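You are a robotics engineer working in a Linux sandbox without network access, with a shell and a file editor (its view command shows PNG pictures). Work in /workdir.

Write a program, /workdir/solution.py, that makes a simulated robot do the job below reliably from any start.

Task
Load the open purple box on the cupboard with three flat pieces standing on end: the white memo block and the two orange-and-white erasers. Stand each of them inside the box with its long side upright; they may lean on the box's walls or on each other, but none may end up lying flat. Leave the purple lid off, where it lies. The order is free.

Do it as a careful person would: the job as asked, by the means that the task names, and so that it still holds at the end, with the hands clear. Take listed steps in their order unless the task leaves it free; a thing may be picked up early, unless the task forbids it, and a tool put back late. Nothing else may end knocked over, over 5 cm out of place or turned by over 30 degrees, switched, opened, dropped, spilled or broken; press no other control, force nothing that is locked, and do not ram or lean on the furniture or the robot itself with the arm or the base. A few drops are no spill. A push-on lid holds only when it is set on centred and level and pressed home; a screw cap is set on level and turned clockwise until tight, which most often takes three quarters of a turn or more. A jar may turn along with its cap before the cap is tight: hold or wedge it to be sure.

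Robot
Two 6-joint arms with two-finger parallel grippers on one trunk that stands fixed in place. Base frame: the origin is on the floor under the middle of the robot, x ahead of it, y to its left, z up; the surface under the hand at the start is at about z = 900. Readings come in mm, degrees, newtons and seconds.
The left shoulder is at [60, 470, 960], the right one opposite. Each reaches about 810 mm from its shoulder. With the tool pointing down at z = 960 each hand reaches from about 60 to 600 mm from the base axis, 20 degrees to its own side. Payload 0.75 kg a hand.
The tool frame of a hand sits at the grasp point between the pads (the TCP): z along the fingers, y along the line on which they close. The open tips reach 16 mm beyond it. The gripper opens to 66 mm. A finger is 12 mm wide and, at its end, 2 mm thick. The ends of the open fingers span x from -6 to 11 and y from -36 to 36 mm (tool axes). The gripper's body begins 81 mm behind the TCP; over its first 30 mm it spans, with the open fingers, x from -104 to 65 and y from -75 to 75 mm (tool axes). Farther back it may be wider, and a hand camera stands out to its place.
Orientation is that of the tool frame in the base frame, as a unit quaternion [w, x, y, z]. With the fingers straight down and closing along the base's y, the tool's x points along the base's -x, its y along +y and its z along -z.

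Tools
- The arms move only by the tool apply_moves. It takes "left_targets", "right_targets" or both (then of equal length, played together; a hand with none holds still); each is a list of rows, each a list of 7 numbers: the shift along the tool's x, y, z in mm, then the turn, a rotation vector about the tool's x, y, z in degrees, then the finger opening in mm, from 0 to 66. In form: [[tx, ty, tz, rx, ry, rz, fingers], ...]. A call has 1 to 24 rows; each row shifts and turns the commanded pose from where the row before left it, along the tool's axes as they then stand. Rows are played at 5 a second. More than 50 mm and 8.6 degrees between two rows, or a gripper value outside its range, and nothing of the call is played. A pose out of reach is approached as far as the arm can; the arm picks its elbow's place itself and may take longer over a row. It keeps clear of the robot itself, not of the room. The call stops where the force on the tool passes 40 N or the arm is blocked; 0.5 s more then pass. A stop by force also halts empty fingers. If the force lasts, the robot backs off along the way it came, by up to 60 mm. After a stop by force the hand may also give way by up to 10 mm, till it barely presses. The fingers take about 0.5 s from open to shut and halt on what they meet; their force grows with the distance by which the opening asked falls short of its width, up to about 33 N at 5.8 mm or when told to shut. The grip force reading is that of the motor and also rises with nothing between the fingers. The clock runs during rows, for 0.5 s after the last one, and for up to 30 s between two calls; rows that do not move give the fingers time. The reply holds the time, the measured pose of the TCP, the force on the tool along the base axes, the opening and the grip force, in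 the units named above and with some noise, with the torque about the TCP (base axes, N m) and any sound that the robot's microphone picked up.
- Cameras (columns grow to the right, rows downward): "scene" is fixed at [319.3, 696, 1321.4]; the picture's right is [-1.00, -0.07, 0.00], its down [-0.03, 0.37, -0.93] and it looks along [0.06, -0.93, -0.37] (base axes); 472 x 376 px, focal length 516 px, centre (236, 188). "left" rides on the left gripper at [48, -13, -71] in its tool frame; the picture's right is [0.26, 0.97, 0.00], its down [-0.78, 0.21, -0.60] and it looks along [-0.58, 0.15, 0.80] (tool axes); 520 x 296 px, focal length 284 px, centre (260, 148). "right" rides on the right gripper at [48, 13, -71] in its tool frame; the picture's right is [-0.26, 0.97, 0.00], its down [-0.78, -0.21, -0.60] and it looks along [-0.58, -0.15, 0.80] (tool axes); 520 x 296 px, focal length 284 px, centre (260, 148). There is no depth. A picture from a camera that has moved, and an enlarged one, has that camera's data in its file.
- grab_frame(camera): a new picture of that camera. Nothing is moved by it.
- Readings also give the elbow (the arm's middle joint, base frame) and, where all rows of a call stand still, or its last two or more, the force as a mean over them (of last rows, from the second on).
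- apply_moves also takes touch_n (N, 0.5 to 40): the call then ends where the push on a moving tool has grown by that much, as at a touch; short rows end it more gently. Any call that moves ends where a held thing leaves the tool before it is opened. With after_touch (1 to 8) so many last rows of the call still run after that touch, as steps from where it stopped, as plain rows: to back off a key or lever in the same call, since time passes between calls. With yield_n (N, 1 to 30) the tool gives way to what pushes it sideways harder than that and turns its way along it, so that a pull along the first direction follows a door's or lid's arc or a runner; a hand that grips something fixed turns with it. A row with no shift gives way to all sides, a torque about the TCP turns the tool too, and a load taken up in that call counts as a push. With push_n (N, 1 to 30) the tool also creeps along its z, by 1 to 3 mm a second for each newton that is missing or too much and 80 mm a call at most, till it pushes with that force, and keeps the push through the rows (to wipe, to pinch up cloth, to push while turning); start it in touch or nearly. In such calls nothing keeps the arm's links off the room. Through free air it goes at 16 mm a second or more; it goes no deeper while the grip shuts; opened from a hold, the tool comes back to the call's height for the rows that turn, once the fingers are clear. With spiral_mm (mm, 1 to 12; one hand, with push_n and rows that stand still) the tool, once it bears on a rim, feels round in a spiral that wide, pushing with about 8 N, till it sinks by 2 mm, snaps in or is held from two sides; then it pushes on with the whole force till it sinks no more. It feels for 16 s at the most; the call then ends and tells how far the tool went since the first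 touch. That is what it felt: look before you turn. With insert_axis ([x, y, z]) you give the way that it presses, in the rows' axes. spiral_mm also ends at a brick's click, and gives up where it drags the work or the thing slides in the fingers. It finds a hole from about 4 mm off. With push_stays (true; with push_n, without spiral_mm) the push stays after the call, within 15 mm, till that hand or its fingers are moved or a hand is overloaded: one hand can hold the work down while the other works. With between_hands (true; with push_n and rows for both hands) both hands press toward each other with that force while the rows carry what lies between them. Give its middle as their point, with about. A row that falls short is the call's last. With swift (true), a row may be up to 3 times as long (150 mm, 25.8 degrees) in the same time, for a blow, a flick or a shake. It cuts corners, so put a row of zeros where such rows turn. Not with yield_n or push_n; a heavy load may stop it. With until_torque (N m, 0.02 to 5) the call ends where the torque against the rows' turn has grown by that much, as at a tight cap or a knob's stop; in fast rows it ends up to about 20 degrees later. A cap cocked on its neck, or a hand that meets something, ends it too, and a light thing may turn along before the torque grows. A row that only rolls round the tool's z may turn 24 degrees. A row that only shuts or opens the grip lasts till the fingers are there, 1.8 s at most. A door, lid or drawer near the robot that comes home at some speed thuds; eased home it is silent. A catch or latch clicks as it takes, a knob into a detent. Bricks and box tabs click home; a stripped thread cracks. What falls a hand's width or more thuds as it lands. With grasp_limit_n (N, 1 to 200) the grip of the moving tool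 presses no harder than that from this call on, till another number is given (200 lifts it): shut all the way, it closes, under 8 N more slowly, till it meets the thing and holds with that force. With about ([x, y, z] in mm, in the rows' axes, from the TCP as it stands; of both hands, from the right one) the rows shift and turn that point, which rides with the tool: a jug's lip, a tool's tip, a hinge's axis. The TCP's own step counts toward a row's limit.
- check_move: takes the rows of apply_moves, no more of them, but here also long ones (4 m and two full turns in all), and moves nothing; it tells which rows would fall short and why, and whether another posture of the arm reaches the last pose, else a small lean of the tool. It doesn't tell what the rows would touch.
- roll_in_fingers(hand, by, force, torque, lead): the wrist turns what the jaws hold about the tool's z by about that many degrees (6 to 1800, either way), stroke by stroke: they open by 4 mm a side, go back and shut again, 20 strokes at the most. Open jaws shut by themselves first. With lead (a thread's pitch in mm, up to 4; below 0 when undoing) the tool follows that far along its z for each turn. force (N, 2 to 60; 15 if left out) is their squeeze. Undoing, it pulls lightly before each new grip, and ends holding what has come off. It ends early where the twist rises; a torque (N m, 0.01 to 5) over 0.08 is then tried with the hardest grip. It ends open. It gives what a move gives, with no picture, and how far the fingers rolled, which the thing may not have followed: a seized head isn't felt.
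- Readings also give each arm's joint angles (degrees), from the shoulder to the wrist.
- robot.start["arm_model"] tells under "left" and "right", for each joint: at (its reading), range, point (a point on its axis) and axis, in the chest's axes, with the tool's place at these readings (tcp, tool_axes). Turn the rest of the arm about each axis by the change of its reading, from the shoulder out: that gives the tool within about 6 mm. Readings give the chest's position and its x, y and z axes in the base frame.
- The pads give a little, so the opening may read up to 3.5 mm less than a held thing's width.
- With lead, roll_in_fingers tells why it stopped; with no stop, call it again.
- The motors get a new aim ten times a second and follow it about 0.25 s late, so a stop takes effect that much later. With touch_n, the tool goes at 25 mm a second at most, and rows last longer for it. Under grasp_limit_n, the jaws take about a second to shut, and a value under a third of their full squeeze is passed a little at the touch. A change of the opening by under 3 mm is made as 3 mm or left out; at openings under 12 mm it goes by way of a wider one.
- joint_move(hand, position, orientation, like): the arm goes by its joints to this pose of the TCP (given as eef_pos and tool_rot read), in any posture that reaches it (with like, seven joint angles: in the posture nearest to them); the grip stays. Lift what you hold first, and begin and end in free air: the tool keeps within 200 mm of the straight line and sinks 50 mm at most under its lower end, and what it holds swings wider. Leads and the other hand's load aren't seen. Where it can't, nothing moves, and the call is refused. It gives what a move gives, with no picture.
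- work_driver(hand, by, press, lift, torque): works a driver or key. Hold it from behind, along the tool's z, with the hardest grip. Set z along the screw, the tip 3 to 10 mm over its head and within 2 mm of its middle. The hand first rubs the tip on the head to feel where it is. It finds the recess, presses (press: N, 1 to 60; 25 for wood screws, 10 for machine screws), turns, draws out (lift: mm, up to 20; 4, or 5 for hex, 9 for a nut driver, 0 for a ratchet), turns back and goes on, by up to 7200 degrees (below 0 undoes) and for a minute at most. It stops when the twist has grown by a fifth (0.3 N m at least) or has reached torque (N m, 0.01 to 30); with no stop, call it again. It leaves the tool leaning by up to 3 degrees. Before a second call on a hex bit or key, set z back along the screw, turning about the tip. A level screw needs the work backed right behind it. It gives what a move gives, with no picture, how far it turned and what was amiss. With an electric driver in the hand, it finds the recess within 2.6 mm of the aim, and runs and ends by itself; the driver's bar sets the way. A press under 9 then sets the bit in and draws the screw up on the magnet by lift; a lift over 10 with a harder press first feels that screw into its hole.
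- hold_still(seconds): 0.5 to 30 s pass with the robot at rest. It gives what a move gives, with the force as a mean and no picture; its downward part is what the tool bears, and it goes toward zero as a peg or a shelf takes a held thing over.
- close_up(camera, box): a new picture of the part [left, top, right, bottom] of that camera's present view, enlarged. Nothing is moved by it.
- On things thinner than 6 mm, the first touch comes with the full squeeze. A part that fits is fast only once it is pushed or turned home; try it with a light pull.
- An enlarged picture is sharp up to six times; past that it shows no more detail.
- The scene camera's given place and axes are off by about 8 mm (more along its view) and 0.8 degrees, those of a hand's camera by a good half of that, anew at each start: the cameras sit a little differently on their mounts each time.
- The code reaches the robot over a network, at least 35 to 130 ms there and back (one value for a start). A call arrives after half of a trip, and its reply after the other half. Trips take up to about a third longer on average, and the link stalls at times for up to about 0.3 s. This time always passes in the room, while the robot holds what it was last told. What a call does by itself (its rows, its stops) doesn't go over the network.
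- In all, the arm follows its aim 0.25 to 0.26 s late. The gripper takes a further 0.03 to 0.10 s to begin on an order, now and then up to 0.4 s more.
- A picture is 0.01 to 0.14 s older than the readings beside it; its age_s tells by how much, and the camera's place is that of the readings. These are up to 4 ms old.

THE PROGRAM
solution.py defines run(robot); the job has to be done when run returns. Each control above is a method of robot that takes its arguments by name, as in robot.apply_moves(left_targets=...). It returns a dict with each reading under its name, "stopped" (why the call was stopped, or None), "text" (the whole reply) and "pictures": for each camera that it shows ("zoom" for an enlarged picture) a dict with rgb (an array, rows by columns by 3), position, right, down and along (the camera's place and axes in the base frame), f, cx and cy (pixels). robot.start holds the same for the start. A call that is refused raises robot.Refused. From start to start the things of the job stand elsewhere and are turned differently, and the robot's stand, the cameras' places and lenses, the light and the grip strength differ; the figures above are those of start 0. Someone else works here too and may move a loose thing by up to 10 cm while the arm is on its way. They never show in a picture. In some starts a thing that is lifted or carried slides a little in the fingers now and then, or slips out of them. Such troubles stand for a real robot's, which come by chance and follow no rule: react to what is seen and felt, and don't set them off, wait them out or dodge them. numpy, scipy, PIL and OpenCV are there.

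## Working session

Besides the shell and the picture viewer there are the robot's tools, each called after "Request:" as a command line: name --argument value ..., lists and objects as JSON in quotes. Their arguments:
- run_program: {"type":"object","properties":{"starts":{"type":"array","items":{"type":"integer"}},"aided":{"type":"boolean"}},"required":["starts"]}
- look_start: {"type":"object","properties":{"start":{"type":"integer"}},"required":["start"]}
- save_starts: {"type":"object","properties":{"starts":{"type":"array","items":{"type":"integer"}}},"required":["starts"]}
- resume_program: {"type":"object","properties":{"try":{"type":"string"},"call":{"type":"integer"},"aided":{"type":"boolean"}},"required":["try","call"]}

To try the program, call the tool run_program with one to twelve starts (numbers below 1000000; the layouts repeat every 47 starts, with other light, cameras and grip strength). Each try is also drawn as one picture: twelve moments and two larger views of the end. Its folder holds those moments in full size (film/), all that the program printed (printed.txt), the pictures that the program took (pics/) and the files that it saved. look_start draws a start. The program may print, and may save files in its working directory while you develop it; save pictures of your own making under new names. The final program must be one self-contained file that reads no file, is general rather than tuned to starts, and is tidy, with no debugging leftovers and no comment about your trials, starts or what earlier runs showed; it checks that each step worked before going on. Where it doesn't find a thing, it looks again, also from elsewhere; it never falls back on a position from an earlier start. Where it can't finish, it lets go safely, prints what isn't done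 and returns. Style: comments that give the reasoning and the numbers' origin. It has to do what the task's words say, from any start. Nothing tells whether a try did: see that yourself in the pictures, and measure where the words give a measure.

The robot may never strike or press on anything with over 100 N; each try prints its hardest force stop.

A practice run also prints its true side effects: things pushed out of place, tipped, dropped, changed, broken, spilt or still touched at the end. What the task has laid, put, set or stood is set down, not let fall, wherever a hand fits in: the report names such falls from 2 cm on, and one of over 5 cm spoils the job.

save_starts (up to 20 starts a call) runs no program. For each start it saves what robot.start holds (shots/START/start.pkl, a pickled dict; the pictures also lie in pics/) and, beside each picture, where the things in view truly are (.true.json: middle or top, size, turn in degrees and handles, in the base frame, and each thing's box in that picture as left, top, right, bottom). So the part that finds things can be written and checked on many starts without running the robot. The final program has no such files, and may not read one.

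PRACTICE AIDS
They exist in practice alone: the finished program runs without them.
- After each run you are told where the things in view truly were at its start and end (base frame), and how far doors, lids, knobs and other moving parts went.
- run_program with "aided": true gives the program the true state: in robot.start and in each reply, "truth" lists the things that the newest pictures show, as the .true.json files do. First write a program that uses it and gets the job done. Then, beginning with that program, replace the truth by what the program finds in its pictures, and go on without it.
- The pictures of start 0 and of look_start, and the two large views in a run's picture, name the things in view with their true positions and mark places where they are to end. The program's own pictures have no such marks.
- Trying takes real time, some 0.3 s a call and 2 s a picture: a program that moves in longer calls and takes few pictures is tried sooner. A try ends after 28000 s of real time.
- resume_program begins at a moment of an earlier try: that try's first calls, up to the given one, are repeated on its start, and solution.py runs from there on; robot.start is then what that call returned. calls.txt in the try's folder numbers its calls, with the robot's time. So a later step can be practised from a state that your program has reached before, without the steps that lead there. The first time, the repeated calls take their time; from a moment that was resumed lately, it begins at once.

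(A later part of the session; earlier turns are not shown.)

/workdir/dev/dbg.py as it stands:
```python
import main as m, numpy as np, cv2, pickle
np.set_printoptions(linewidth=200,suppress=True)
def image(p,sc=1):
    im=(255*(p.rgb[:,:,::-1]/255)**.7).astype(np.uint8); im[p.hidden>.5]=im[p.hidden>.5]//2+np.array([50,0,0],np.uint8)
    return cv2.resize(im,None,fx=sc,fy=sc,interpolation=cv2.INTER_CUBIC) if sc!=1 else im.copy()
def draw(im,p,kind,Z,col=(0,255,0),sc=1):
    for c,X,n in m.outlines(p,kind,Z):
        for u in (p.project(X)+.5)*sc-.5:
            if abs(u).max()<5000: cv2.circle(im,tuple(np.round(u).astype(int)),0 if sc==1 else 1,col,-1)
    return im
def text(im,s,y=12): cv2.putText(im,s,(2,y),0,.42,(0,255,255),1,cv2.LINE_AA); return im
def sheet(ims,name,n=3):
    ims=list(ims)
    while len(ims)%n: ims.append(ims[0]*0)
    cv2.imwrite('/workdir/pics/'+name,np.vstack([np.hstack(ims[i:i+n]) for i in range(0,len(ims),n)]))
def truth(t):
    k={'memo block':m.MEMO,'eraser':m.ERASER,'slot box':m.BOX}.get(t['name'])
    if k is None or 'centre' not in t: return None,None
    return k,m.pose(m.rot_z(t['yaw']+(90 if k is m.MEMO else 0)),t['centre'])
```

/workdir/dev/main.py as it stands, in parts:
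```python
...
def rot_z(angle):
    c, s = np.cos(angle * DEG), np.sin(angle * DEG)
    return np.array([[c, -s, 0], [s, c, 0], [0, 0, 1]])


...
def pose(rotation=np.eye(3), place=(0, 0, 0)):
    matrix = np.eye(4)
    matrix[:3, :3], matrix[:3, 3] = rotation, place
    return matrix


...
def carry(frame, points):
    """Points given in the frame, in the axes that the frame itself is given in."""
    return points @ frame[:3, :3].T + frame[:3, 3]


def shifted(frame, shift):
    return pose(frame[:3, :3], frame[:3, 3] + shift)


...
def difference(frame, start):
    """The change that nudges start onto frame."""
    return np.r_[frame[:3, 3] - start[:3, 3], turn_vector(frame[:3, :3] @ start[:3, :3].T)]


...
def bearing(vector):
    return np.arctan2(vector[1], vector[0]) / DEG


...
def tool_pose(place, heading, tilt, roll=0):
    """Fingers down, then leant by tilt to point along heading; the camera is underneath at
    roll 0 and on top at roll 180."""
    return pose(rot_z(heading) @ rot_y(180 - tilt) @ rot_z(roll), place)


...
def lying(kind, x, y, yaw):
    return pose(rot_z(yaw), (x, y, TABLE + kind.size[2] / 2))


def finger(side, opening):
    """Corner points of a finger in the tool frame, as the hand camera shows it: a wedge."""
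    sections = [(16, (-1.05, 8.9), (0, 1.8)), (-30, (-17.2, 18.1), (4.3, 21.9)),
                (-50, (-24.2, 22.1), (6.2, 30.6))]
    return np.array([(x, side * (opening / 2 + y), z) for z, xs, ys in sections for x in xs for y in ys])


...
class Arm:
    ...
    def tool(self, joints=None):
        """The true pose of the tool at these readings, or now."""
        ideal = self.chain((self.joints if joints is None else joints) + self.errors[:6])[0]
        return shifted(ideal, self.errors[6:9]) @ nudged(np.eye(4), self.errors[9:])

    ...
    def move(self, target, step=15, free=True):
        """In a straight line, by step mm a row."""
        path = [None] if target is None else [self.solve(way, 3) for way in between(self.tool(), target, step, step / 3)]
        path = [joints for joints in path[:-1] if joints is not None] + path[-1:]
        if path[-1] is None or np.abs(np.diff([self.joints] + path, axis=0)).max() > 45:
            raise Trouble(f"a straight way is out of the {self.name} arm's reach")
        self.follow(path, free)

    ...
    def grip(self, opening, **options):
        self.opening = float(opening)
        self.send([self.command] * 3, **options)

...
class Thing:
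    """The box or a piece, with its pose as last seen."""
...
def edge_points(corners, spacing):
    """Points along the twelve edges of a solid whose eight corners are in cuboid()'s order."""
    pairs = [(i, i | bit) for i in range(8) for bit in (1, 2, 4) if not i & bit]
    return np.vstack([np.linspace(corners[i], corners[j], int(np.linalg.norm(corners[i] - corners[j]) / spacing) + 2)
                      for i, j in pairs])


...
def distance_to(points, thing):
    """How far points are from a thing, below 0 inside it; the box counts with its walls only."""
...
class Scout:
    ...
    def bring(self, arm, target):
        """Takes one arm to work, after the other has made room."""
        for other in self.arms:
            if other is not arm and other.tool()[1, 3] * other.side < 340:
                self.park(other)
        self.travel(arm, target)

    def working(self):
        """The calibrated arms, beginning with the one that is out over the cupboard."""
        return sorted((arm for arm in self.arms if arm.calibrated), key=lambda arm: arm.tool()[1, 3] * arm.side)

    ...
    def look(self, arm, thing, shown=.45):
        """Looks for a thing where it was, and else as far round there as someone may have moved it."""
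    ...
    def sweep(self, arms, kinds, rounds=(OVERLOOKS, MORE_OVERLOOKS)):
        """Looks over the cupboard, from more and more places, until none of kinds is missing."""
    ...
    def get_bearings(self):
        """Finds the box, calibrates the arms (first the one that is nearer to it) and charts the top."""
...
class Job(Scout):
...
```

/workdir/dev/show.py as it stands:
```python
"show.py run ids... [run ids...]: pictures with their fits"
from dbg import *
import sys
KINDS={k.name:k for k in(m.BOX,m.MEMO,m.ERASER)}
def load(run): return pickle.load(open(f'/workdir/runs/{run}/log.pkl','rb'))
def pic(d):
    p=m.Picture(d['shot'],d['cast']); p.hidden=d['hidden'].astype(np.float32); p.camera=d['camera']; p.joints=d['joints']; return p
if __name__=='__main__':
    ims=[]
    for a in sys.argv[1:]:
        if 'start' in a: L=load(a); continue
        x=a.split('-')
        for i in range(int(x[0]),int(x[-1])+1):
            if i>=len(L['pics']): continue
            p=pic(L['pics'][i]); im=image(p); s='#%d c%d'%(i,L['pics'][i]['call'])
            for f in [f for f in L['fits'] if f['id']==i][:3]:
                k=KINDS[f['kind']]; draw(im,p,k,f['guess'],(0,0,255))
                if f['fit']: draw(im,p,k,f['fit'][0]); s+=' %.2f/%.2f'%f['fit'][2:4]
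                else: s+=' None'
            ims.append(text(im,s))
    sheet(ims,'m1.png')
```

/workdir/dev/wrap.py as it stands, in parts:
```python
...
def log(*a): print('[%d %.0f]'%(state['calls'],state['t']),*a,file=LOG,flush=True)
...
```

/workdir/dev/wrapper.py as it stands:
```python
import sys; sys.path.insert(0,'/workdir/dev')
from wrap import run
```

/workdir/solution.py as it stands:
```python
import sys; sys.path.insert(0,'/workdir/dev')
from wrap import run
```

```bash
cd /workdir; awk -F'[][ ]' '$2>=66 && $2<=96' runs/031_start162/log.txt | cut -c1-210; sed -n 66,80p runs/031_start162/calls.txt; ls runs/031_start162/ runs/031_start162/film; cd dev; python3 show.py 031_start162 25-28; cat probe_drag.py | head -60
```

```text
[67 68]   jump left [ 272.4  378.4 1161.9] q [-23. -20.  90.   1. 112.  -3.] dq [-0.1  0.8 -0.  -0.   0.   0.3]
[69 72]   jump right [ 583.6  -15.4 1035.7] q [ 33.  46.  36.  31.  55. 149.] dq [ 0.  -0.   0.1 -0.1 -0.   0.5]
[71 72]  seen#26 right box 0.99/0.88 spot 2 dc 1.9 [595.8  41.4 929.2] yaw 155.5 tilt 0.2 d [ 3.3  4.1 -0.1]
[73 77]   jump right [ 544.4    8.8 1014.7] q [  51.   41.   53.  -36.   47. -124.] dq [-0.   1.3  0.3 -0.  -0.3  0.1]
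[75 77]  seen#28 right box 0.99/0.87 spot 6 dc 1.2 [589.   29.3 929.5] yaw 166.4 tilt 0.2 d [ -6.9 -12.1   0.3]
[77 80]   jump right [ 362.3  -56.  1026.3] q [  63.   17.   80.  -28.   68. -110.] dq [-0.1  1.1  0.2  0.4 -0.1  0.2]
[79 80]  seen#30 right eraser 0.97/1.00 spot 7 dc 38.7 [385.8 -35.6 907.1] yaw 71.5 tilt 3.4 d [3.3 1.  0.8]
[81 85]   jump right [ 405.6  -56.6 1037.8] q [ 38.  23.  70.  35.  73. 120.] dq [-0.  -0.1  0.2  0.1  0.1 -0.2]
[83 85]  seen#32 right eraser 0.81/1.00 spot 7 dc 9.0 [386.7 -34.7 905.5] yaw 71.9 tilt 1.1 d [ 0.9  0.9 -1.5]
[85 89]   jump right [ 325.8  -83.3 1022.1] q [54. 20. 70.  3. 89.  8.] dq [ 0.1  1.2  0.1 -0.2  0.3  0.1]
[87 89]  seen#34 right eraser 0.95/1.00 spot 7 dc 2.2 [385.4 -36.2 906.2] yaw 71.6 tilt 0.3 d [-1.3 -1.5  0.7]
[89 92]   jump right [ 379.8 -122.9 1017.4] q [ 43.  19.  73.  12.  85. -50.] dq [-0.1  1.   0.3  0.2 -0.6 -0.1]
[91 92]  seen#36 right eraser 0.95/1.00 spot 7 dc 5.8 [385.6 -37.7 906.5] yaw 71.4 tilt 0.2 d [ 0.2 -1.5  0.3]
[93 96]   jump right [ 297.8  -31.1 1027.2] q [64. 25. 61. -5. 90. 62.] dq [-0.   0.1 -0.1 -0.1  0.3  0.2]
[95 96]  seen#38 right eraser 0.97/1.00 spot 7 dc 6.5 [385.6 -36.  906.3] yaw 71.8 tilt 0.8 d [ 0.   1.7 -0.2]
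[95 96] calibrated right [ 1.1  0.1 -0.  -3.5 -2.  -5.2 -0.4  1.  -0.2 -0.6 -0.4  0.6  0.1  0.  -0.1]
left_opening: 66.0
right_opening: 66.0
left_opening: 66.0
right_opening: 66.0
left_opening: 66.0
right_opening: 66.0
left_opening: 66.0
right_opening: 66.0
left_opening: 66.0
right_opening: 66.0
left_opening: 66.0
right_opening: 66.0
left_opening: 66.0
right_opening: 66.0
66 67.4 s joint_move
67 68.2 s apply_moves
68 70.9 s joint_move
69 71.7 s apply_moves
70 71.8 s grab_frame
71 72.0 s close_up
72 76.5 s joint_move
73 77.3 s apply_moves
74 77.4 s grab_frame
75 77.6 s close_up
76 79.1 s joint_move
77 79.9 s apply_moves
78 80.0 s grab_frame
79 80.4 s close_up
80 84.4 s joint_move
runs/031_start162/:
calls.txt
chart121.png
film
film.png
log.pkl
log.txt
pics
printed.txt
solution.py

runs/031_start162/film:
00_0s.png
01_21s.png
02_46s.png
03_89s.png
04_114s.png
05_166s.png
06_207s.png
07_268s.png
08_334s.png
09_459s.png
10_565s.png
11_667s.png
import sys; sys.path.insert(0,'/workdir/dev')
import wrap, main as m, numpy as np
from wrap import log,tr,P,state
def drag(j,arm,piece,shift,depth,opening,tilt,spin=0):
    k=piece.kind; heading=m.bearing(piece.pose[:3,3]-arm.shoulder)
    frame=m.tool_pose((0,0,0),heading,tilt)
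    def at(): return m.shifted(frame,piece.pose[:3,3]+(0,0,k.size[2]/2)-frame[:3,:3]@(8.9,0,16))
    look=arm.within_reach(m.shifted(at(),(0,0,25)-90*frame[:3,2]))
    j.bring(arm,look); arm.grip(66); j.look(arm,piece); before=piece.pose; arm.grip(opening)
    s=at(); arm.move(m.shifted(s,(0,0,10)),8); arm.settle(m.shifted(s,(0,0,10)),2,4)
    arm.move(m.shifted(s,(0,0,-depth)),3,free=False); log('pressed',np.round(m.difference(arm.tool(),s),1),state['reply'][arm.name+'_ft_force'])
    tip=m.carry(s,np.array([8.9,0,16]))
    e=m.shifted(m.pose(m.rot_z(spin),tip-m.rot_z(spin)@tip)@s,shift)
    for t in m.between(s,e,20,10):
        arm.move(m.shifted(t,(0,0,-depth)),5,free=False); log('dragged',np.round(m.difference(arm.tool(),t),1),state['reply'][arm.name+'_ft_force'])
    arm.move(m.shifted(arm.tool(),(0,0,20)),5)
    piece.pose=m.shifted(piece.pose,shift); piece.spot=None
    j.look_after(arm,piece,m.shifted(look,shift))
    log('RESULT',k.name,'wanted',shift,spin,'got',np.round(m.difference(piece.pose,before),1),tr())
def fn(robot):
    j=m.Job(robot); j.get_bearings(); j.sweep(j.working(),m.PIECES); L=j.arms[0]
    memo=[p for p in j.pieces if p.kind is m.MEMO][0]; er=max([p for p in j.pieces if p.kind is not m.MEMO],key=lambda p:p.pose[1,3])
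    drag(j,L,er,(-60,20,0),11,4,20)
    drag(j,L,memo,(-20,60,0),11,30,35)
    drag(j,L,memo,(-50,0,0),16,30,30,30)
    drag(j,L,memo,(0,50,0),11,30,5,0)
def run(robot): wrap.run(robot,fn)
```

View /workdir/runs/031_start162/film.png

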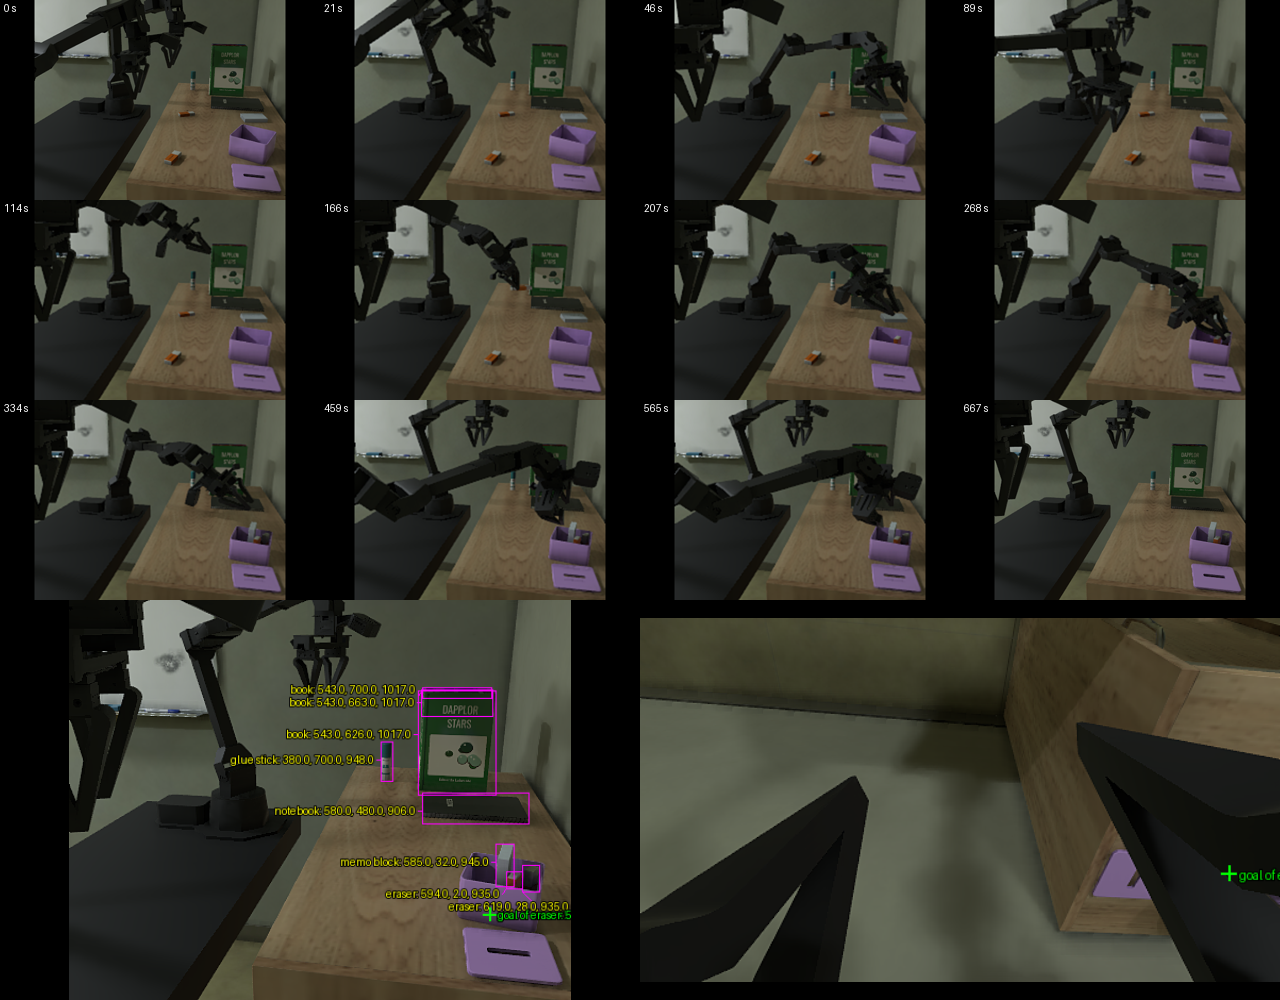

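```bash
cd /workdir/dev; cat > t13.py <<'EOF'
import pickle,sys,numpy as np, main as m
L=pickle.load(open('/workdir/runs/031_start162/log.pkl','rb'))
class R: start=L['start']
a=m.Arm(R,'right'); a.errors=np.array([1.1,0.1,0,-3.5,-2,-5.2,-.4,1,-.2,-.6,-.4,.6,.1,0,-.1])
q0=L['pics'][26]['joints']; q1=L['pics'][28]['joints']
box=m.Thing(m.BOX,m.lying(m.BOX,595.8,41.4,155.5))
for s in np.linspace(0,1,21):
    q=q0+(q1-q0)*s; t=a.tool(q)
    pts=np.vstack([m.BODY]+[m.edge_points(m.finger(sd,66)[:8],4) for sd in(-1,1)])
    w=m.carry(t,pts); d=m.distance_to(w,box); i=d.argmin()
    print(round(s,2),np.round(q),np.round(t[:3,3]),'min d %.0f'%d[i],np.round(pts[i]),np.round(w[i]),'lowest %.0f'%w[:,2].min())
EOF
python3 t13.py; ls ../runs/031_start162/pics | head -80 | tail -50
```

```text
0.0 [ 33.  46.  36.  31.  55. 149.] [ 594.  -22. 1034.] min d 65 [ -1. -35.  16.] [ 569.    4. 1023.] lowest 1011
0.05 [ 34.  46.  37.  27.  55. 136.] [ 592.  -21. 1028.] min d 51 [ -1. -35.  16.] [ 5.660e+02 -1.000e+00  1.009e+03] lowest 1007
0.1 [ 35.  46.  38.  24.  54. 122.] [ 590.  -20. 1023.] min d 39 [ -1. -35.  16.] [565.  -7. 997.] lowest 997
0.15 [ 35.  45.  39.  21.  54. 108.] [ 588.  -20. 1018.] min d 31 [ -1. -35.  16.] [567. -15. 987.] lowest 987
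0.2 [36. 45. 40. 17. 53. 95.] [ 586.  -19. 1014.] min d 27 [  9. -35.  16.] [564. -15. 982.] lowest 979
0.25 [37. 45. 40. 14. 53. 81.] [ 584.  -18. 1011.] min d 25 [  9. -33.  16.] [569. -22. 976.] lowest 975
0.3 [38. 45. 41. 11. 53. 67.] [ 582.  -17. 1008.] min d 26 [  9. -33.  16.] [574. -28. 973.] lowest 971
0.35 [39. 44. 42.  7. 52. 54.] [ 579.  -17. 1005.] min d 28 [  9. -33.  16.] [579. -34. 972.] lowest 971
0.4 [40. 44. 43.  4. 52. 40.] [ 577.  -16. 1003.] min d 29 [  9. -33.  16.] [586. -38. 974.] lowest 973
0.45 [41. 44. 44.  1. 51. 26.] [ 575.  -15. 1002.] min d 31 [  9. -33.  16.] [592. -39. 978.] lowest 977
0.5 [42. 43. 45. -3. 51. 13.] [ 573.  -14. 1001.] min d 25 [ 9. 33. 16.] [557.  15. 982.] lowest 982
0.55 [43. 43. 45. -6. 51. -1.] [ 571.  -12. 1000.] min d 16 [ 9. 35. 16.] [551.  10. 975.] lowest 975
0.6 [ 44.  43.  46.  -9.  50. -15.] [ 568.  -11. 1000.] min d 11 [ 9. 35. 16.] [549.   3. 969.] lowest 969
0.65 [ 45.  43.  47. -13.  50. -28.] [ 566.   -9. 1000.] min d 11 [ 2. 35. 16.] [549.   1. 968.] lowest 965
0.7 [ 46.  42.  48. -16.  50. -42.] [ 563.   -8. 1001.] min d 12 [-1. 35. 16.] [548.  -4. 966.] lowest 964
0.75 [ 46.  42.  49. -19.  49. -56.] [ 560.   -6. 1002.] min d 17 [-1. 33. 16.] [551. -11. 967.] lowest 966
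0.8 [ 47.  42.  50. -23.  49. -69.] [ 558.   -3. 1004.] min d 23 [-1. 33. 16.] [554. -17. 970.] lowest 969
0.85 [ 48.  41.  50. -26.  48. -83.] [ 5.550e+02 -1.000e+00  1.006e+03] min d 28 [-1. 33. 16.] [557. -21. 975.] lowest 974
0.9 [ 49.  41.  51. -29.  48. -97.] [ 551.    2. 1008.] min d 33 [-1. 33. 16.] [561. -23. 983.] lowest 982
0.95 [  50.   41.   52.  -33.   48. -110.] [ 548.    5. 1010.] min d 40 [-1. 33. 16.] [564. -23. 992.] lowest 981
1.0 [  51.   40.   53.  -36.   47. -124.] [ 545.    8. 1013.] min d 44 [ -1. -35.  16.] [ 545.   44. 1003.] lowest 982
048_zoom.json
048_zoom.png
051_left.json
051_left.png
052_zoom.json
052_zoom.png
056_left.json
056_left.png
057_zoom.json
057_zoom.png
060_left.json
060_left.png
061_zoom.json
061_zoom.png
065_left.json
065_left.png
066_zoom.json
066_zoom.png
067_zoom.json
067_zoom.png
071_left.json
071_left.png
074_left.json
074_left.png
075_zoom.json
075_zoom.png
081_right.json
081_right.png
082_zoom.json
082_zoom.png
086_right.json
086_right.png
087_zoom.json
087_zoom.png
090_right.json
090_right.png
091_zoom.json
091_zoom.png
095_right.json
095_right.png
096_zoom.json
096_zoom.png
099_right.json
099_right.png
100_zoom.json
100_zoom.png
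104_right.json
104_right.png
105_zoom.json
105_zoom.png
```

```bash
cd /workdir/dev; cat > probe_drag2.py <<'EOF'
import sys; sys.path.insert(0,'/workdir/dev')
import wrap, main as m, numpy as np, itertools
from wrap import log,tr,P,state
def drag(j,arm,piece,dist,depth,opening,tilt,step=5,tag='RESULT'):
    k=piece.kind; heading=m.bearing(piece.pose[:3,3]-arm.shoulder); f=m.rot_z(heading)[:,0]
    frame=m.tool_pose((0,0,0),heading,tilt); shift=-f*dist
    before=piece.pose; arm.grip(opening)
    s=m.shifted(frame,piece.pose[:3,3]+f*dist/4+(0,0,k.size[2]/2)-frame[:3,:3]@(8.9,0,16))
    arm.move(m.shifted(s,(0,0,14)),10)
    arm.move(m.shifted(s,(0,0,-depth)),4,free=False); e0=m.difference(arm.tool(),s)
    e=m.shifted(s,shift)
    arm.move(m.shifted(e,(0,0,-depth)),step,free=False); e1=m.difference(arm.tool(),e)
    arm.move(m.shifted(arm.tool(),(0,0,25)),8)
    piece.pose=m.shifted(piece.pose,shift/2); piece.spot=None
    arm.grip(66); arm.move(m.pose(m.tool_pose((0,0,0),heading,30)[:3,:3],piece.pose[:3,3]-70*f+(0,0,75)),20); j.look(arm,piece)
    d=m.difference(piece.pose,before)
    log(tag,'tilt',tilt,'depth',depth,'open',opening,'step',step,'dist',dist,'got %.1f'%(-d[:3]@f),'turn %.1f'%d[5],'z',np.round([e0[2],e1[2]],1))
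def fn(robot):
    j=m.Job(robot); L=j.arms[0]
    j.arms=j.arms; j.get_bearings(); j.sweep(j.working(),m.PIECES)
    memo=[p for p in j.pieces if p.kind is m.MEMO][0]
    h=m.bearing(memo.pose[:3,3]-L.shoulder)
    j.bring(L,m.pose(m.tool_pose((0,0,0),h,30)[:3,:3],memo.pose[:3,3]-70*m.rot_z(h)[:,0]+(0,0,75))); j.look(L,memo)
    r0=np.linalg.norm((memo.pose[:3,3]-L.shoulder)[:2])
    trials=[(t,d,19,5) for t in(45,40,35,25,10) for d in(4,7,14)]+[(t,7,o,5) for t in(45,40) for o in(0,45)]+[(t,7,19,s) for t in (45,40) for s in(1.5,15)]+[(45,22,19,5),(40,22,19,5)]
    for t,d,o,s in trials:
        drag(j,L,memo,30,d,o,t,s)
        for _ in range(2):
            r=np.linalg.norm((memo.pose[:3,3]-L.shoulder)[:2])
            if r<r0-20: drag(j,L,memo,-30,10,19,25,tag='back')
def run(robot): wrap.run(robot,fn)
EOF
cp probe_drag2.py ../solution.py
```

```text
(no output)
```

Request:
run_program --starts '[147,149]' --aided true

```text
start 147: the program ran to its end; ended at 800 s after 526 calls; force stops 0; side effects: none; picture: runs/032_start147/film.png
truly, at the start (base frame, mm): memo block middle [613.0, 254.0, 907.0], turned 153.0 degrees; eraser middle [461.0, 275.0, 906.0], turned -37.0 degrees; eraser middle [338.0, -12.0, 906.0], turned 99.0 degrees; slot box middle [499.0, 42.0, 929.0], turned 9.0 degrees; notebook middle [580.0, 430.0, 906.0], turned 90.0 degrees; slotted lid middle [580.0, -140.0, 904.0], turned 0.0 degrees; book middle [543.0, 576.0, 1017.0], turned -90.0 degrees; book middle [543.0, 613.0, 1017.0], turned -90.0 degrees
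truly, at the end (base frame, mm): memo block middle [531.0, 198.0, 907.0], turned 156.0 degrees; eraser middle [461.0, 275.0, 906.0], turned -37.0 degrees; eraser middle [338.0, -12.0, 906.0], turned 99.0 degrees; notebook middle [580.0, 430.0, 906.0], turned 90.0 degrees; slot box middle [499.0, 42.0, 929.0], turned 9.0 degrees; book middle [543.0, 576.0, 1017.0], turned -90.0 degrees; book middle [543.0, 613.0, 1017.0], turned -90.0 degrees; book middle [543.0, 650.0, 1017.0], turned -90.0 degrees; slotted lid middle [580.0, -140.0, 904.0], turned 0.0 degrees
done t 800.2 calls 526

start 149: the program ran to its end; ended at 607 s after 446 calls; force stops 0; side effects: none; picture: runs/032_start149/film.png
truly, at the start (base frame, mm): memo block middle [602.0, 280.0, 907.0], turned -180.0 degrees; eraser middle [402.0, 119.0, 906.0], turned -102.0 degrees; eraser middle [345.0, 78.0, 906.0], turned -53.0 degrees; slotted lid middle [580.0, -90.0, 904.0], turned 0.0 degrees; slot box middle [640.0, 99.0, 929.0], turned 53.0 degrees; notebook middle [580.0, 480.0, 906.0], turned 90.0 degrees; book middle [543.0, 626.0, 1017.0], turned -90.0 degrees
truly, at the end (base frame, mm): memo block middle [602.0, 259.0, 907.0], turned -180.0 degrees; eraser middle [402.0, 119.0, 906.0], turned -102.0 degrees; eraser middle [345.0, 78.0, 906.0], turned -53.0 degrees; notebook middle [580.0, 480.0, 906.0], turned 90.0 degrees; slot box middle [640.0, 99.0, 929.0], turned 53.0 degrees; book middle [543.0, 626.0, 1017.0], turned -90.0 degrees; book middle [543.0, 663.0, 1017.0], turned -90.0 degrees; slotted lid middle [580.0, -90.0, 904.0], turned 0.0 degrees
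done t 606.3 calls 446
```

```bash
cd /workdir; cp dev/wrapper.py solution.py; for r in runs/032_*; do echo $r; grep -E 'RESULT|back|Trace|Error|TROUBLE' $r/log.txt | cut -c1-150; done
```

```text
runs/032_start147
[142 149] RESULT tilt 45 depth 4 open 19 step 5 dist 30 got 15.0 turn 0.0 z [ -3.2 -13. ]
[150 162] RESULT tilt 45 depth 7 open 19 step 5 dist 30 got 15.0 turn 0.0 z [-5.6 -6.5]
[158 175] back tilt 25 depth 10 open 19 step 5 dist -30 got -15.0 turn 0.0 z [-10.6 -10.1]
[166 188] RESULT tilt 45 depth 14 open 19 step 5 dist 30 got 15.0 turn 0.0 z [-13.1 -13. ]
[174 202] back tilt 25 depth 10 open 19 step 5 dist -30 got -15.0 turn 0.0 z [-12.6 -10.1]
[182 215] RESULT tilt 40 depth 4 open 19 step 5 dist 30 got 15.0 turn 0.0 z [-5.2 -4.4]
[190 229] back tilt 25 depth 10 open 19 step 5 dist -30 got -15.0 turn 0.0 z [ -9.5 -10. ]
[198 242] RESULT tilt 40 depth 7 open 19 step 5 dist 30 got 15.0 turn 0.0 z [-8.2 -7.5]
[206 256] back tilt 25 depth 10 open 19 step 5 dist -30 got -15.0 turn 0.0 z [-11.2 -10.1]
[214 269] RESULT tilt 40 depth 14 open 19 step 5 dist 30 got 15.0 turn 0.0 z [-13.2 -13.2]
[222 283] back tilt 25 depth 10 open 19 step 5 dist -30 got -15.0 turn 0.0 z [-11.6  -9.4]
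[230 296] RESULT tilt 35 depth 4 open 19 step 5 dist 30 got 15.0 turn 0.0 z [-5.1 -4.5]
[238 310] back tilt 25 depth 10 open 19 step 5 dist -30 got -15.0 turn 0.0 z [-9.6 -9.3]
[246 323] RESULT tilt 35 depth 7 open 19 step 5 dist 30 got 15.0 turn 0.0 z [-9.  -6.6]
[254 336] back tilt 25 depth 10 open 19 step 5 dist -30 got -15.0 turn 0.0 z [-11.8  -9.7]
[262 350] RESULT tilt 35 depth 14 open 19 step 5 dist 30 got 15.0 turn 0.0 z [-13.4 -13.1]
[270 364] back tilt 25 depth 10 open 19 step 5 dist -30 got -15.0 turn 0.0 z [-12.2 -10.1]
[278 377] RESULT tilt 25 depth 4 open 19 step 5 dist 30 got 15.0 turn 0.0 z [-5.9 -4.9]
[286 391] back tilt 25 depth 10 open 19 step 5 dist -30 got -15.0 turn 0.0 z [-13.  -10.5]
[294 404] RESULT tilt 25 depth 7 open 19 step 5 dist 30 got 15.0 turn 0.0 z [-11.4  -7.3]
[302 418] back tilt 25 depth 10 open 19 step 5 dist -30 got -15.0 turn 0.0 z [-12.9  -9.5]
[310 431] RESULT tilt 25 depth 14 open 19 step 5 dist 30 got 15.0 turn 0.0 z [-13.6 -13.4]
[318 445] back tilt 25 depth 10 open 19 step 5 dist -30 got -15.0 turn 0.0 z [-13.4 -10.4]
[326 458] RESULT tilt 10 depth 4 open 19 step 5 dist 30 got 15.0 turn 0.0 z [-8.1 -4.8]
[334 471] back tilt 25 depth 10 open 19 step 5 dist -30 got -15.0 turn 0.0 z [-12.3  -9.6]
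[342 485] RESULT tilt 10 depth 7 open 19 step 5 dist 30 got 15.0 turn 0.0 z [-11.4  -6.4]
[350 498] back tilt 25 depth 10 open 19 step 5 dist -30 got -15.0 turn 0.0 z [-11.3  -9.4]
[358 512] RESULT tilt 10 depth 14 open 19 step 5 dist 30 got 15.0 turn 0.0 z [-14.4 -13.8]
[366 526] back tilt 25 depth 10 open 19 step 5 dist -30 got -15.0 turn 0.0 z [-12.  -10.1]
[374 539] RESULT tilt 45 depth 7 open 0 step 5 dist 30 got 15.0 turn 0.0 z [-8.4 -6.6]
[382 553] back tilt 25 depth 10 open 19 step 5 dist -30 got -15.0 turn 0.0 z [-13.1 -10. ]
[390 566] RESULT tilt 45 depth 7 open 45 step 5 dist 30 got 15.0 turn 0.0 z [-10.1  -7.8]
[398 579] back tilt 25 depth 10 open 19 step 5 dist -30 got -15.0 turn 0.0 z [-13.6 -10. ]
[406 593] RESULT tilt 40 depth 7 open 0 step 5 dist 30 got 15.0 turn 0.0 z [-9.2 -7. ]
[414 607] back tilt 25 depth 10 open 19 step 5 dist -30 got -15.0 turn 0.0 z [-11.6 -10. ]
[422 620] RESULT tilt 40 depth 7 open 45 step 5 dist 30 got 15.0 turn 0.0 z [-8.  -7.6]
[430 633] back tilt 25 depth 10 open 19 step 5 dist -30 got -15.0 turn 0.0 z [-11.  -10.2]
[438 649] RESULT tilt 45 depth 7 open 19 step 1.5 dist 30 got 15.0 turn 0.0 z [-7.8 -7. ]
[446 663] back tilt 25 depth 10 open 19 step 5 dist -30 got -15.0 turn 0.0 z [-11.7  -9.8]
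[454 675] RESULT tilt 45 depth 7 open 19 step 15 dist 30 got 15.0 turn 0.0 z [-8.9 -8.3]
[462 689] back tilt 25 depth 10 open 19 step 5 dist -30 got -15.0 turn 0.0 z [-13.8 -10.5]
[470 705] RESULT tilt 40 depth 7 open 19 step 1.5 dist 30 got 15.0 turn 0.0 z [-8.2 -7.5]
[478 719] back tilt 25 depth 10 open 19 step 5 dist -30 got -15.0 turn 0.0 z [-10.   -9.8]
[486 731] RESULT tilt 40 depth 7 open 19 step 15 dist 30 got 15.0 turn 0.0 z [-7.5 -7.8]
[494 745] back tilt 25 depth 10 open 19 step 5 dist -30 got -15.0 turn 0.0 z [-11.2  -9.9]
[502 759] RESULT tilt 45 depth 22 open 19 step 5 dist 30 got 15.0 turn 0.0 z [-13.2 -13.1]
[510 772] back tilt 25 depth 10 open 19 step 5 dist -30 got -15.0 turn 0.0 z [-11.3 -10.2]
[518 787] RESULT tilt 40 depth 22 open 19 step 5 dist 30 got 15.0 turn 0.0 z [-13.3 -13.4]
[526 800] back tilt 25 depth 10 open 19 step 5 dist -30 got -15.0 turn 0.0 z [-10.2  -9.9]
runs/032_start149
[139 142] RESULT tilt 45 depth 4 open 19 step 5 dist 30 got 0.4 turn 0.0 z [1.3 1.1]
[148 156] RESULT tilt 45 depth 7 open 19 step 5 dist 30 got 0.8 turn 0.0 z [0.5 0.3]
[157 171] RESULT tilt 45 depth 14 open 19 step 5 dist 30 got -0.3 turn -0.0 z [0.2 0.4]
[166 184] RESULT tilt 40 depth 4 open 19 step 5 dist 30 got 11.3 turn 0.1 z [1.1 1.2]
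[175 197] RESULT tilt 40 depth 7 open 19 step 5 dist 30 got 15.6 turn 0.5 z [0.7 1.2]
[184 210] back tilt 25 depth 10 open 19 step 5 dist -30 got -32.0 turn -0.4 z [0.7 1. ]
[193 224] RESULT tilt 40 depth 14 open 19 step 5 dist 30 got 19.4 turn 1.3 z [0.1 0.9]
[202 238] RESULT tilt 35 depth 4 open 19 step 5 dist 30 got 15.5 turn -0.3 z [1.1 1.5]
[211 251] back tilt 25 depth 10 open 19 step 5 dist -30 got -30.0 turn -0.4 z [0.8 1. ]
[220 264] RESULT tilt 35 depth 7 open 19 step 5 dist 30 got 17.2 turn 0.1 z [0.3 0.8]
[229 278] RESULT tilt 35 depth 14 open 19 step 5 dist 30 got 22.8 turn 0.3 z [0.9 1.4]
[238 291] back tilt 25 depth 10 open 19 step 5 dist -30 got -34.1 turn 0.0 z [1.  1.4]
[247 305] RESULT tilt 25 depth 4 open 19 step 5 dist 30 got 20.0 turn 0.9 z [0.4 1.2]
[256 318] back tilt 25 depth 10 open 19 step 5 dist -30 got -31.5 turn 0.6 z [0.1 0.5]
[265 332] RESULT tilt 25 depth 7 open 19 step 5 dist 30 got 18.6 turn 1.3 z [0.7 1. ]
[274 346] RESULT tilt 25 depth 14 open 19 step 5 dist 30 got 18.5 turn 0.1 z [0.4 1.2]
[283 358] back tilt 25 depth 10 open 19 step 5 dist -30 got -34.1 turn -3.2 z [0.2 1. ]
[292 372] RESULT tilt 10 depth 4 open 19 step 5 dist 30 got 13.0 turn -0.9 z [0.7 0.8]
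[301 386] RESULT tilt 10 depth 7 open 19 step 5 dist 30 got 17.6 turn -0.4 z [1.3 2. ]
[310 400] back tilt 25 depth 10 open 19 step 5 dist -30 got -34.3 turn -0.4 z [1.  1.5]
[319 414] RESULT tilt 10 depth 14 open 19 step 5 dist 30 got 19.3 turn -0.1 z [0.2 1.1]
[328 427] RESULT tilt 45 depth 7 open 0 step 5 dist 30 got -0.8 turn 0.1 z [1.  0.9]
[337 440] RESULT tilt 45 depth 7 open 45 step 5 dist 30 got -0.8 turn -0.6 z [0.4 0.3]
[346 454] RESULT tilt 40 depth 7 open 0 step 5 dist 30 got 20.6 turn -0.6 z [0.1 0.2]
[355 467] back tilt 25 depth 10 open 19 step 5 dist -30 got -28.3 turn 0.4 z [0.3 0.7]
[364 480] RESULT tilt 40 depth 7 open 45 step 5 dist 30 got 20.8 turn 1.6 z [1.2 1.4]
[373 493] back tilt 25 depth 10 open 19 step 5 dist -30 got -33.1 turn -0.0 z [0.7 1.1]
[382 509] RESULT tilt 45 depth 7 open 19 step 1.5 dist 30 got -2.1 turn 0.0 z [0.8 1. ]
[391 522] RESULT tilt 45 depth 7 open 19 step 15 dist 30 got -0.1 turn -0.7 z [0.5 0.6]
[400 538] RESULT tilt 40 depth 7 open 19 step 1.5 dist 30 got 16.4 turn 0.7 z [0.3 0.4]
[410 551] RESULT tilt 40 depth 7 open 19 step 15 dist 30 got 30.2 turn -0.2 z [1.1 1.5]
[419 564] back tilt 25 depth 10 open 19 step 5 dist -30 got -30.9 turn -0.9 z [0.5 0.9]
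[428 579] RESULT tilt 45 depth 22 open 19 step 5 dist 30 got -1.7 turn -0.3 z [0.4 0.3]
[437 593] RESULT tilt 40 depth 22 open 19 step 5 dist 30 got 18.0 turn 0.6 z [-0.3 -0. ]
[446 606] back tilt 25 depth 10 open 19 step 5 dist -30 got -27.5 turn 0.3 z [-0.2  0.1]
```

```bash
cd /workdir; grep -h 'mount\|calibrated' runs/031_start163/log.txt; awk -F'[][ ]' '$2>=126 && $2<=303' runs/031_start163/log.txt | grep -E 'hold#|grip right 0|STOP|PICK|seen#.*eras|settle' | cut -c1-170
```

```text
[12 14] mount left [ 2.7  1.   0.2 -0.4  0.2  0.2]
[20 22] mount right [ 8.4  3.9  1.5 -0.7  0.3  0.1]
[53 52] calibrated right [ 0.  -0.3  0.1  1.6  3.6  0.1  0.  -0.  -0.8 -0.4 -0.1 -0.  -0.  -0.2  0. ]
[100 98] calibrated left [-2.   0.2  0.3  3.3 -2.   3.4 -0.8  0.6  1.7 -0.1 -0.  -0.3  0.1 -0.3  0. ]
[126 122] PICK eraser right 1 35 cost 0.2
[131 143]  seen#53 right eraser 0.91/1.00 spot 3 dc 2.0 [ 373.7 -262.4  905.5] yaw 141.8 tilt 0.4 d [-0.3 -0.  -0.3]
[132 145]   settle right [ 1.2 -0.7 -0.6 -0.1 -0.1 -0.1]
[134 145]  seen#55 right eraser 0.88/1.00 spot 3 dc 1.9 [ 372.7 -262.2  905.7] yaw 141.9 tilt 0.2 d [-0.9  0.2  0.1]
[137 150]   settle right [-1.4 -0.5 -0.7  0.2  0.5  0.4]
[139 150]  seen#57 right eraser 0.91/1.00 spot 3 dc 2.1 [ 372.8 -262.7  905.4] yaw 141.8 tilt 0.2 d [ 0.1 -0.5 -0.3]
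[140 151]   grip right 0 21.0 26.2
[142 151]  hold#59 True 0.59/0.31 [-1.  -0.9 -0.4  0.5 -0.   1.5] at [ 372.9 -261.5  906.2] yaw 140.3 tilt 0.4 w 21.0 
[143 154] STOP time_s: 153.9
[188 211]  seen#74 right eraser 0.90/1.00 spot 6 dc 3.5 [ 376.7 -265.9  906.4] yaw 141.2 tilt 0.7 d [ 1.1 -1.4  0.6]
[188 211] PICK eraser right -1 40 cost 0.2
[193 234]  seen#76 right eraser 0.92/1.00 spot 6 dc 4.0 [ 374.9 -265.1  906. ] yaw 141.1 tilt 0.2 d [-1.8  0.8 -0.4]
[194 236]   settle right [-0.9  1.  -5.2 -0.4  0.9  0.1]
[196 236]  seen#78 right eraser 0.89/1.00 spot 6 dc 4.1 [ 376.1 -266.4  905.2] yaw 141.4 tilt 0.4 d [ 1.2 -1.3 -0.8]
[197 238]   settle right [-0.1  0.5 -0.2 -0.   0.1  0.2]
[199 238]  seen#80 right eraser 0.91/1.00 spot 6 dc 1.3 [ 375.7 -265.4  905.6] yaw 141.4 tilt 0.2 d [-0.4  1.   0.4]
[200 240]   grip right 0 21.0 25.7
[202 240]  hold#82 True 0.98/0.59 [-1.9 -1.3  1.8 -1.  -0.2 -1. ] at [ 377.  -268.   905.5] yaw 142.9 tilt 0.4 w 21.0 
[205 244] STOP time_s: 244.0
[221 264]  seen#87 right eraser 0.97/1.00 spot 7 dc 4.5 [ 362.  -251.8  907.1] yaw 143.7 tilt 0.5 d [-1.3  0.4  1.3]
[221 264] PICK eraser right -1 40 cost 0.2
[226 286]  seen#89 right eraser 0.92/1.00 spot 7 dc 2.3 [ 360.6 -251.2  906.1] yaw 143.7 tilt 0.1 d [-1.4  0.5 -1.1]
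[227 289]   settle right [-0.3  0.1  0.1  0.4 -0.2 -0. ]
[229 289]  seen#91 right eraser 0.88/1.00 spot 7 dc 1.7 [ 361.2 -252.   905.7] yaw 143.7 tilt 0.4 d [ 0.6 -0.8 -0.4]
[230 291]   settle right [-0.3  0.1 -0.3 -0.1 -0.1  0. ]
[232 291]  seen#93 right eraser 0.92/1.00 spot 7 dc 1.8 [ 361.1 -251.5  905.4] yaw 143.9 tilt 0.3 d [-0.1  0.5 -0.3]
[233 293]   grip right 0 21.0 25.3
[235 293]  hold#95 True 0.98/0.59 [-2.1 -0.7  1.7 -0.1 -0.3 -0.1] at [ 362.8 -253.6  905.5] yaw 144.0 tilt 0.5 w 21.0 
[238 297] STOP time_s: 297.0
[254 317]  seen#100 right eraser 0.96/1.00 spot 8 dc 3.6 [ 352.8 -244.6  906.7] yaw 142.6 tilt 0.6 d [-0.7  0.2  0.9]
[254 317] PICK eraser right -1 40 cost 0.2
[259 336]  seen#102 right eraser 0.87/1.00 spot 8 dc 0.4 [ 352.5 -244.2  905.9] yaw 142.7 tilt 0.1 d [-0.3  0.4 -0.9]
[260 339]   settle right [ 0.2 -0.1 -0.   0.2  0.2 -0.1]
[262 339]  seen#104 right eraser 0.85/1.00 spot 8 dc 11.9 [ 352.5 -244.3  905.6] yaw 142.5 tilt 1.2 d [-0.  -0.1 -0.3]
[263 341]   settle right [ 0.2 -0.3 -0.2 -0.3  0.2  0.1]
[265 341]  seen#106 right eraser 0.86/1.00 spot 8 dc 4.3 [ 353.6 -245.2  905.4] yaw 143.2 tilt 0.4 d [ 1.1 -0.9 -0.2]
[266 343]   grip right 0 21.0 25.7
[268 343]  hold#108 True 0.93/0.60 [-0.6 -0.   0.3  0.2 -0.1  0.7] at [ 354.1 -245.7  905.5] yaw 142.5 tilt 0.7 w 21.0 
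[271 349] STOP time_s: 348.7
[278 358]  seen#110 right eraser 0.94/1.00 spot 9 dc 7.0 [ 417.  -194.7  906.1] yaw 135.8 tilt 1.0 d [-0.6 -1.7  0.3]
[278 358] PICK eraser right 1 35 cost 0.2
[283 375]  seen#112 right eraser 0.90/1.00 spot 9 dc 3.2 [ 417.8 -194.1  906.4] yaw 135.7 tilt 0.3 d [0.8 0.6 0.3]
[286 381]   settle right [ 0.1 -1.8 -1.1 -0.4 -0.4  0.6]
[288 381]  seen#114 right eraser 0.78/1.00 spot 9 dc 0.5 [ 417.5 -194.5  906. ] yaw 135.6 tilt 0.1 d [-0.3 -0.4 -0.4]
[291 385]   settle right [-0.3 -0.1 -0.   0.1 -0.   0.1]
[293 385]  seen#116 right eraser 0.91/1.00 spot 9 dc 1.3 [ 417.1 -193.7  905.9] yaw 135.6 tilt 0.3 d [-0.4  0.7 -0.1]
[294 387]   grip right 0 20.9 26.1
[296 387]  hold#118 True 0.91/0.63 [-1.7 -0.2  0.5  0.4 -0.1  0.5] at [ 416.  -192.4  906.5] yaw 135.0 tilt 0.1 w 20.9 
[302 394] hold#120 True 0.96/0.63 [ 2.9  1.1 -3.6  0.2  0.5  0. ] at [ 459.8 -176.9 1025. ] yaw 134.7 tilt 1.0 w 20.9 
```

```bash
cd /workdir/dev; python3 show.py 031_start163 57 59 80 82 93 95 106 108 118 120 031_start165 56 58; grep -E 'hold#' ../runs/031_start165/log.txt | head -3 | cut -c1-120; grep -h 'mount right' ../runs/0{29,30,31}*/log.txt | cut -d']' -f2- | tr '\n' ' '
```

```text
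[136 152]  hold#55 True 0.96/0.62 [-0.6 -0.7  0.9 -0.3 -0.3 -0.2] at [ 451.5 -132.1  905.3] yaw -74.2 tilt 0.2 w 20.9 
[160 197]  hold#65 True 0.95/0.61 [-0.8 -0.7  0.5 -0.2 -0.4 -0.2] at [ 453.7 -143.5  905.4] yaw -71.7 tilt 0.3 w 20.9 
[166 203]  hold#67 True 0.96/0.60 [-0.1  0.   0.2 -0.3 -0.  -0.2] at [ 454.1 -107.7 1025.3] yaw -71.5 tilt 0.7 w 20.9 
 mount right [ 7.5 -3.6 -6.3 -0.   0.4 -0.1]  mount right [ 0.9 -1.9 -3.7  0.   0.3 -0.2]  mount right [ 6.2 -1.3  0.5 -0.   0.1  0.2]  mount right [3.1 1.5 2.5 0.2 0.2 0.2]  mount right [ 0.3 -0.9  1.5  0.1  0.4  0.2]  mount right [-2.3  3.3 -2.2  0.3 -0.   0.1]  mount right [ 0.7  1.9 -3.   0.2 -0.  -0.1]  mount right [ -1.9  -0.3 -11.   -0.3  -0.1   0.3]  mount right [ 1.2 -2.9  1.7  0.1  0.  -0.6]  mount right [-6.2 -1.5  7.   0.2  0.  -0. ]  mount right [ 7.5  2.3 -4.9  0.   0.6 -0.1]  mount right [-2.5 -4.8  9.7  0.4  0.   0.3]  mount right [ 1.5  2.8  6.2 -0.5 -0.2 -1.5]  mount right [ 1.  -0.9 -4.8 -0.2 -0.1  0.3]  mount right [ 1.   1.8 -4.6 -0.1  0.1 -0.1]  mount right [ 14.9   1.9 -10.    0.1   0.2   0.1]  mount right [ 0.   5.8  2.8 -0.1 -0.2  0.1]  mount right [ 7.2  3.  -7.2 -0.3  0.4  0.1]  mount right [ 1.  -4.  -0.7 -0.2  0.2  0.2]  mount right [-4.5 -5.8  6.6  0.4 -0.1  0. ]  mount right [-2.6  1.9  4.3  0.2  0.5  0.1]  mount right [-1.5 -0.1  2.3 -0.1  0.2  0.1]  mount right [ 1.  -2.7 -1.5 -0.1  0.2 -0.2]  mount right [-0.4  1.1  0.4 -0.2 -0.1 -0.1]  mount right [ 8.1  0.2 -2.3 -0.1 -0.1  0.2]  mount right [ 8.4  3.9  1.5 -0.7  0.3  0.1]  mount right [ 3.  -1.3 -1.7 -0.1  0.4 -0.3]  mount right [-2.6 -4.3  2.1 -0.  -0.3 -0.2]  mount right [-2.5 -0.7 -1.6 -0.1 -0.4 -0.1]  mount right [ 2.1  2.9  0.4 -0.   0.3 -0.2] 
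```

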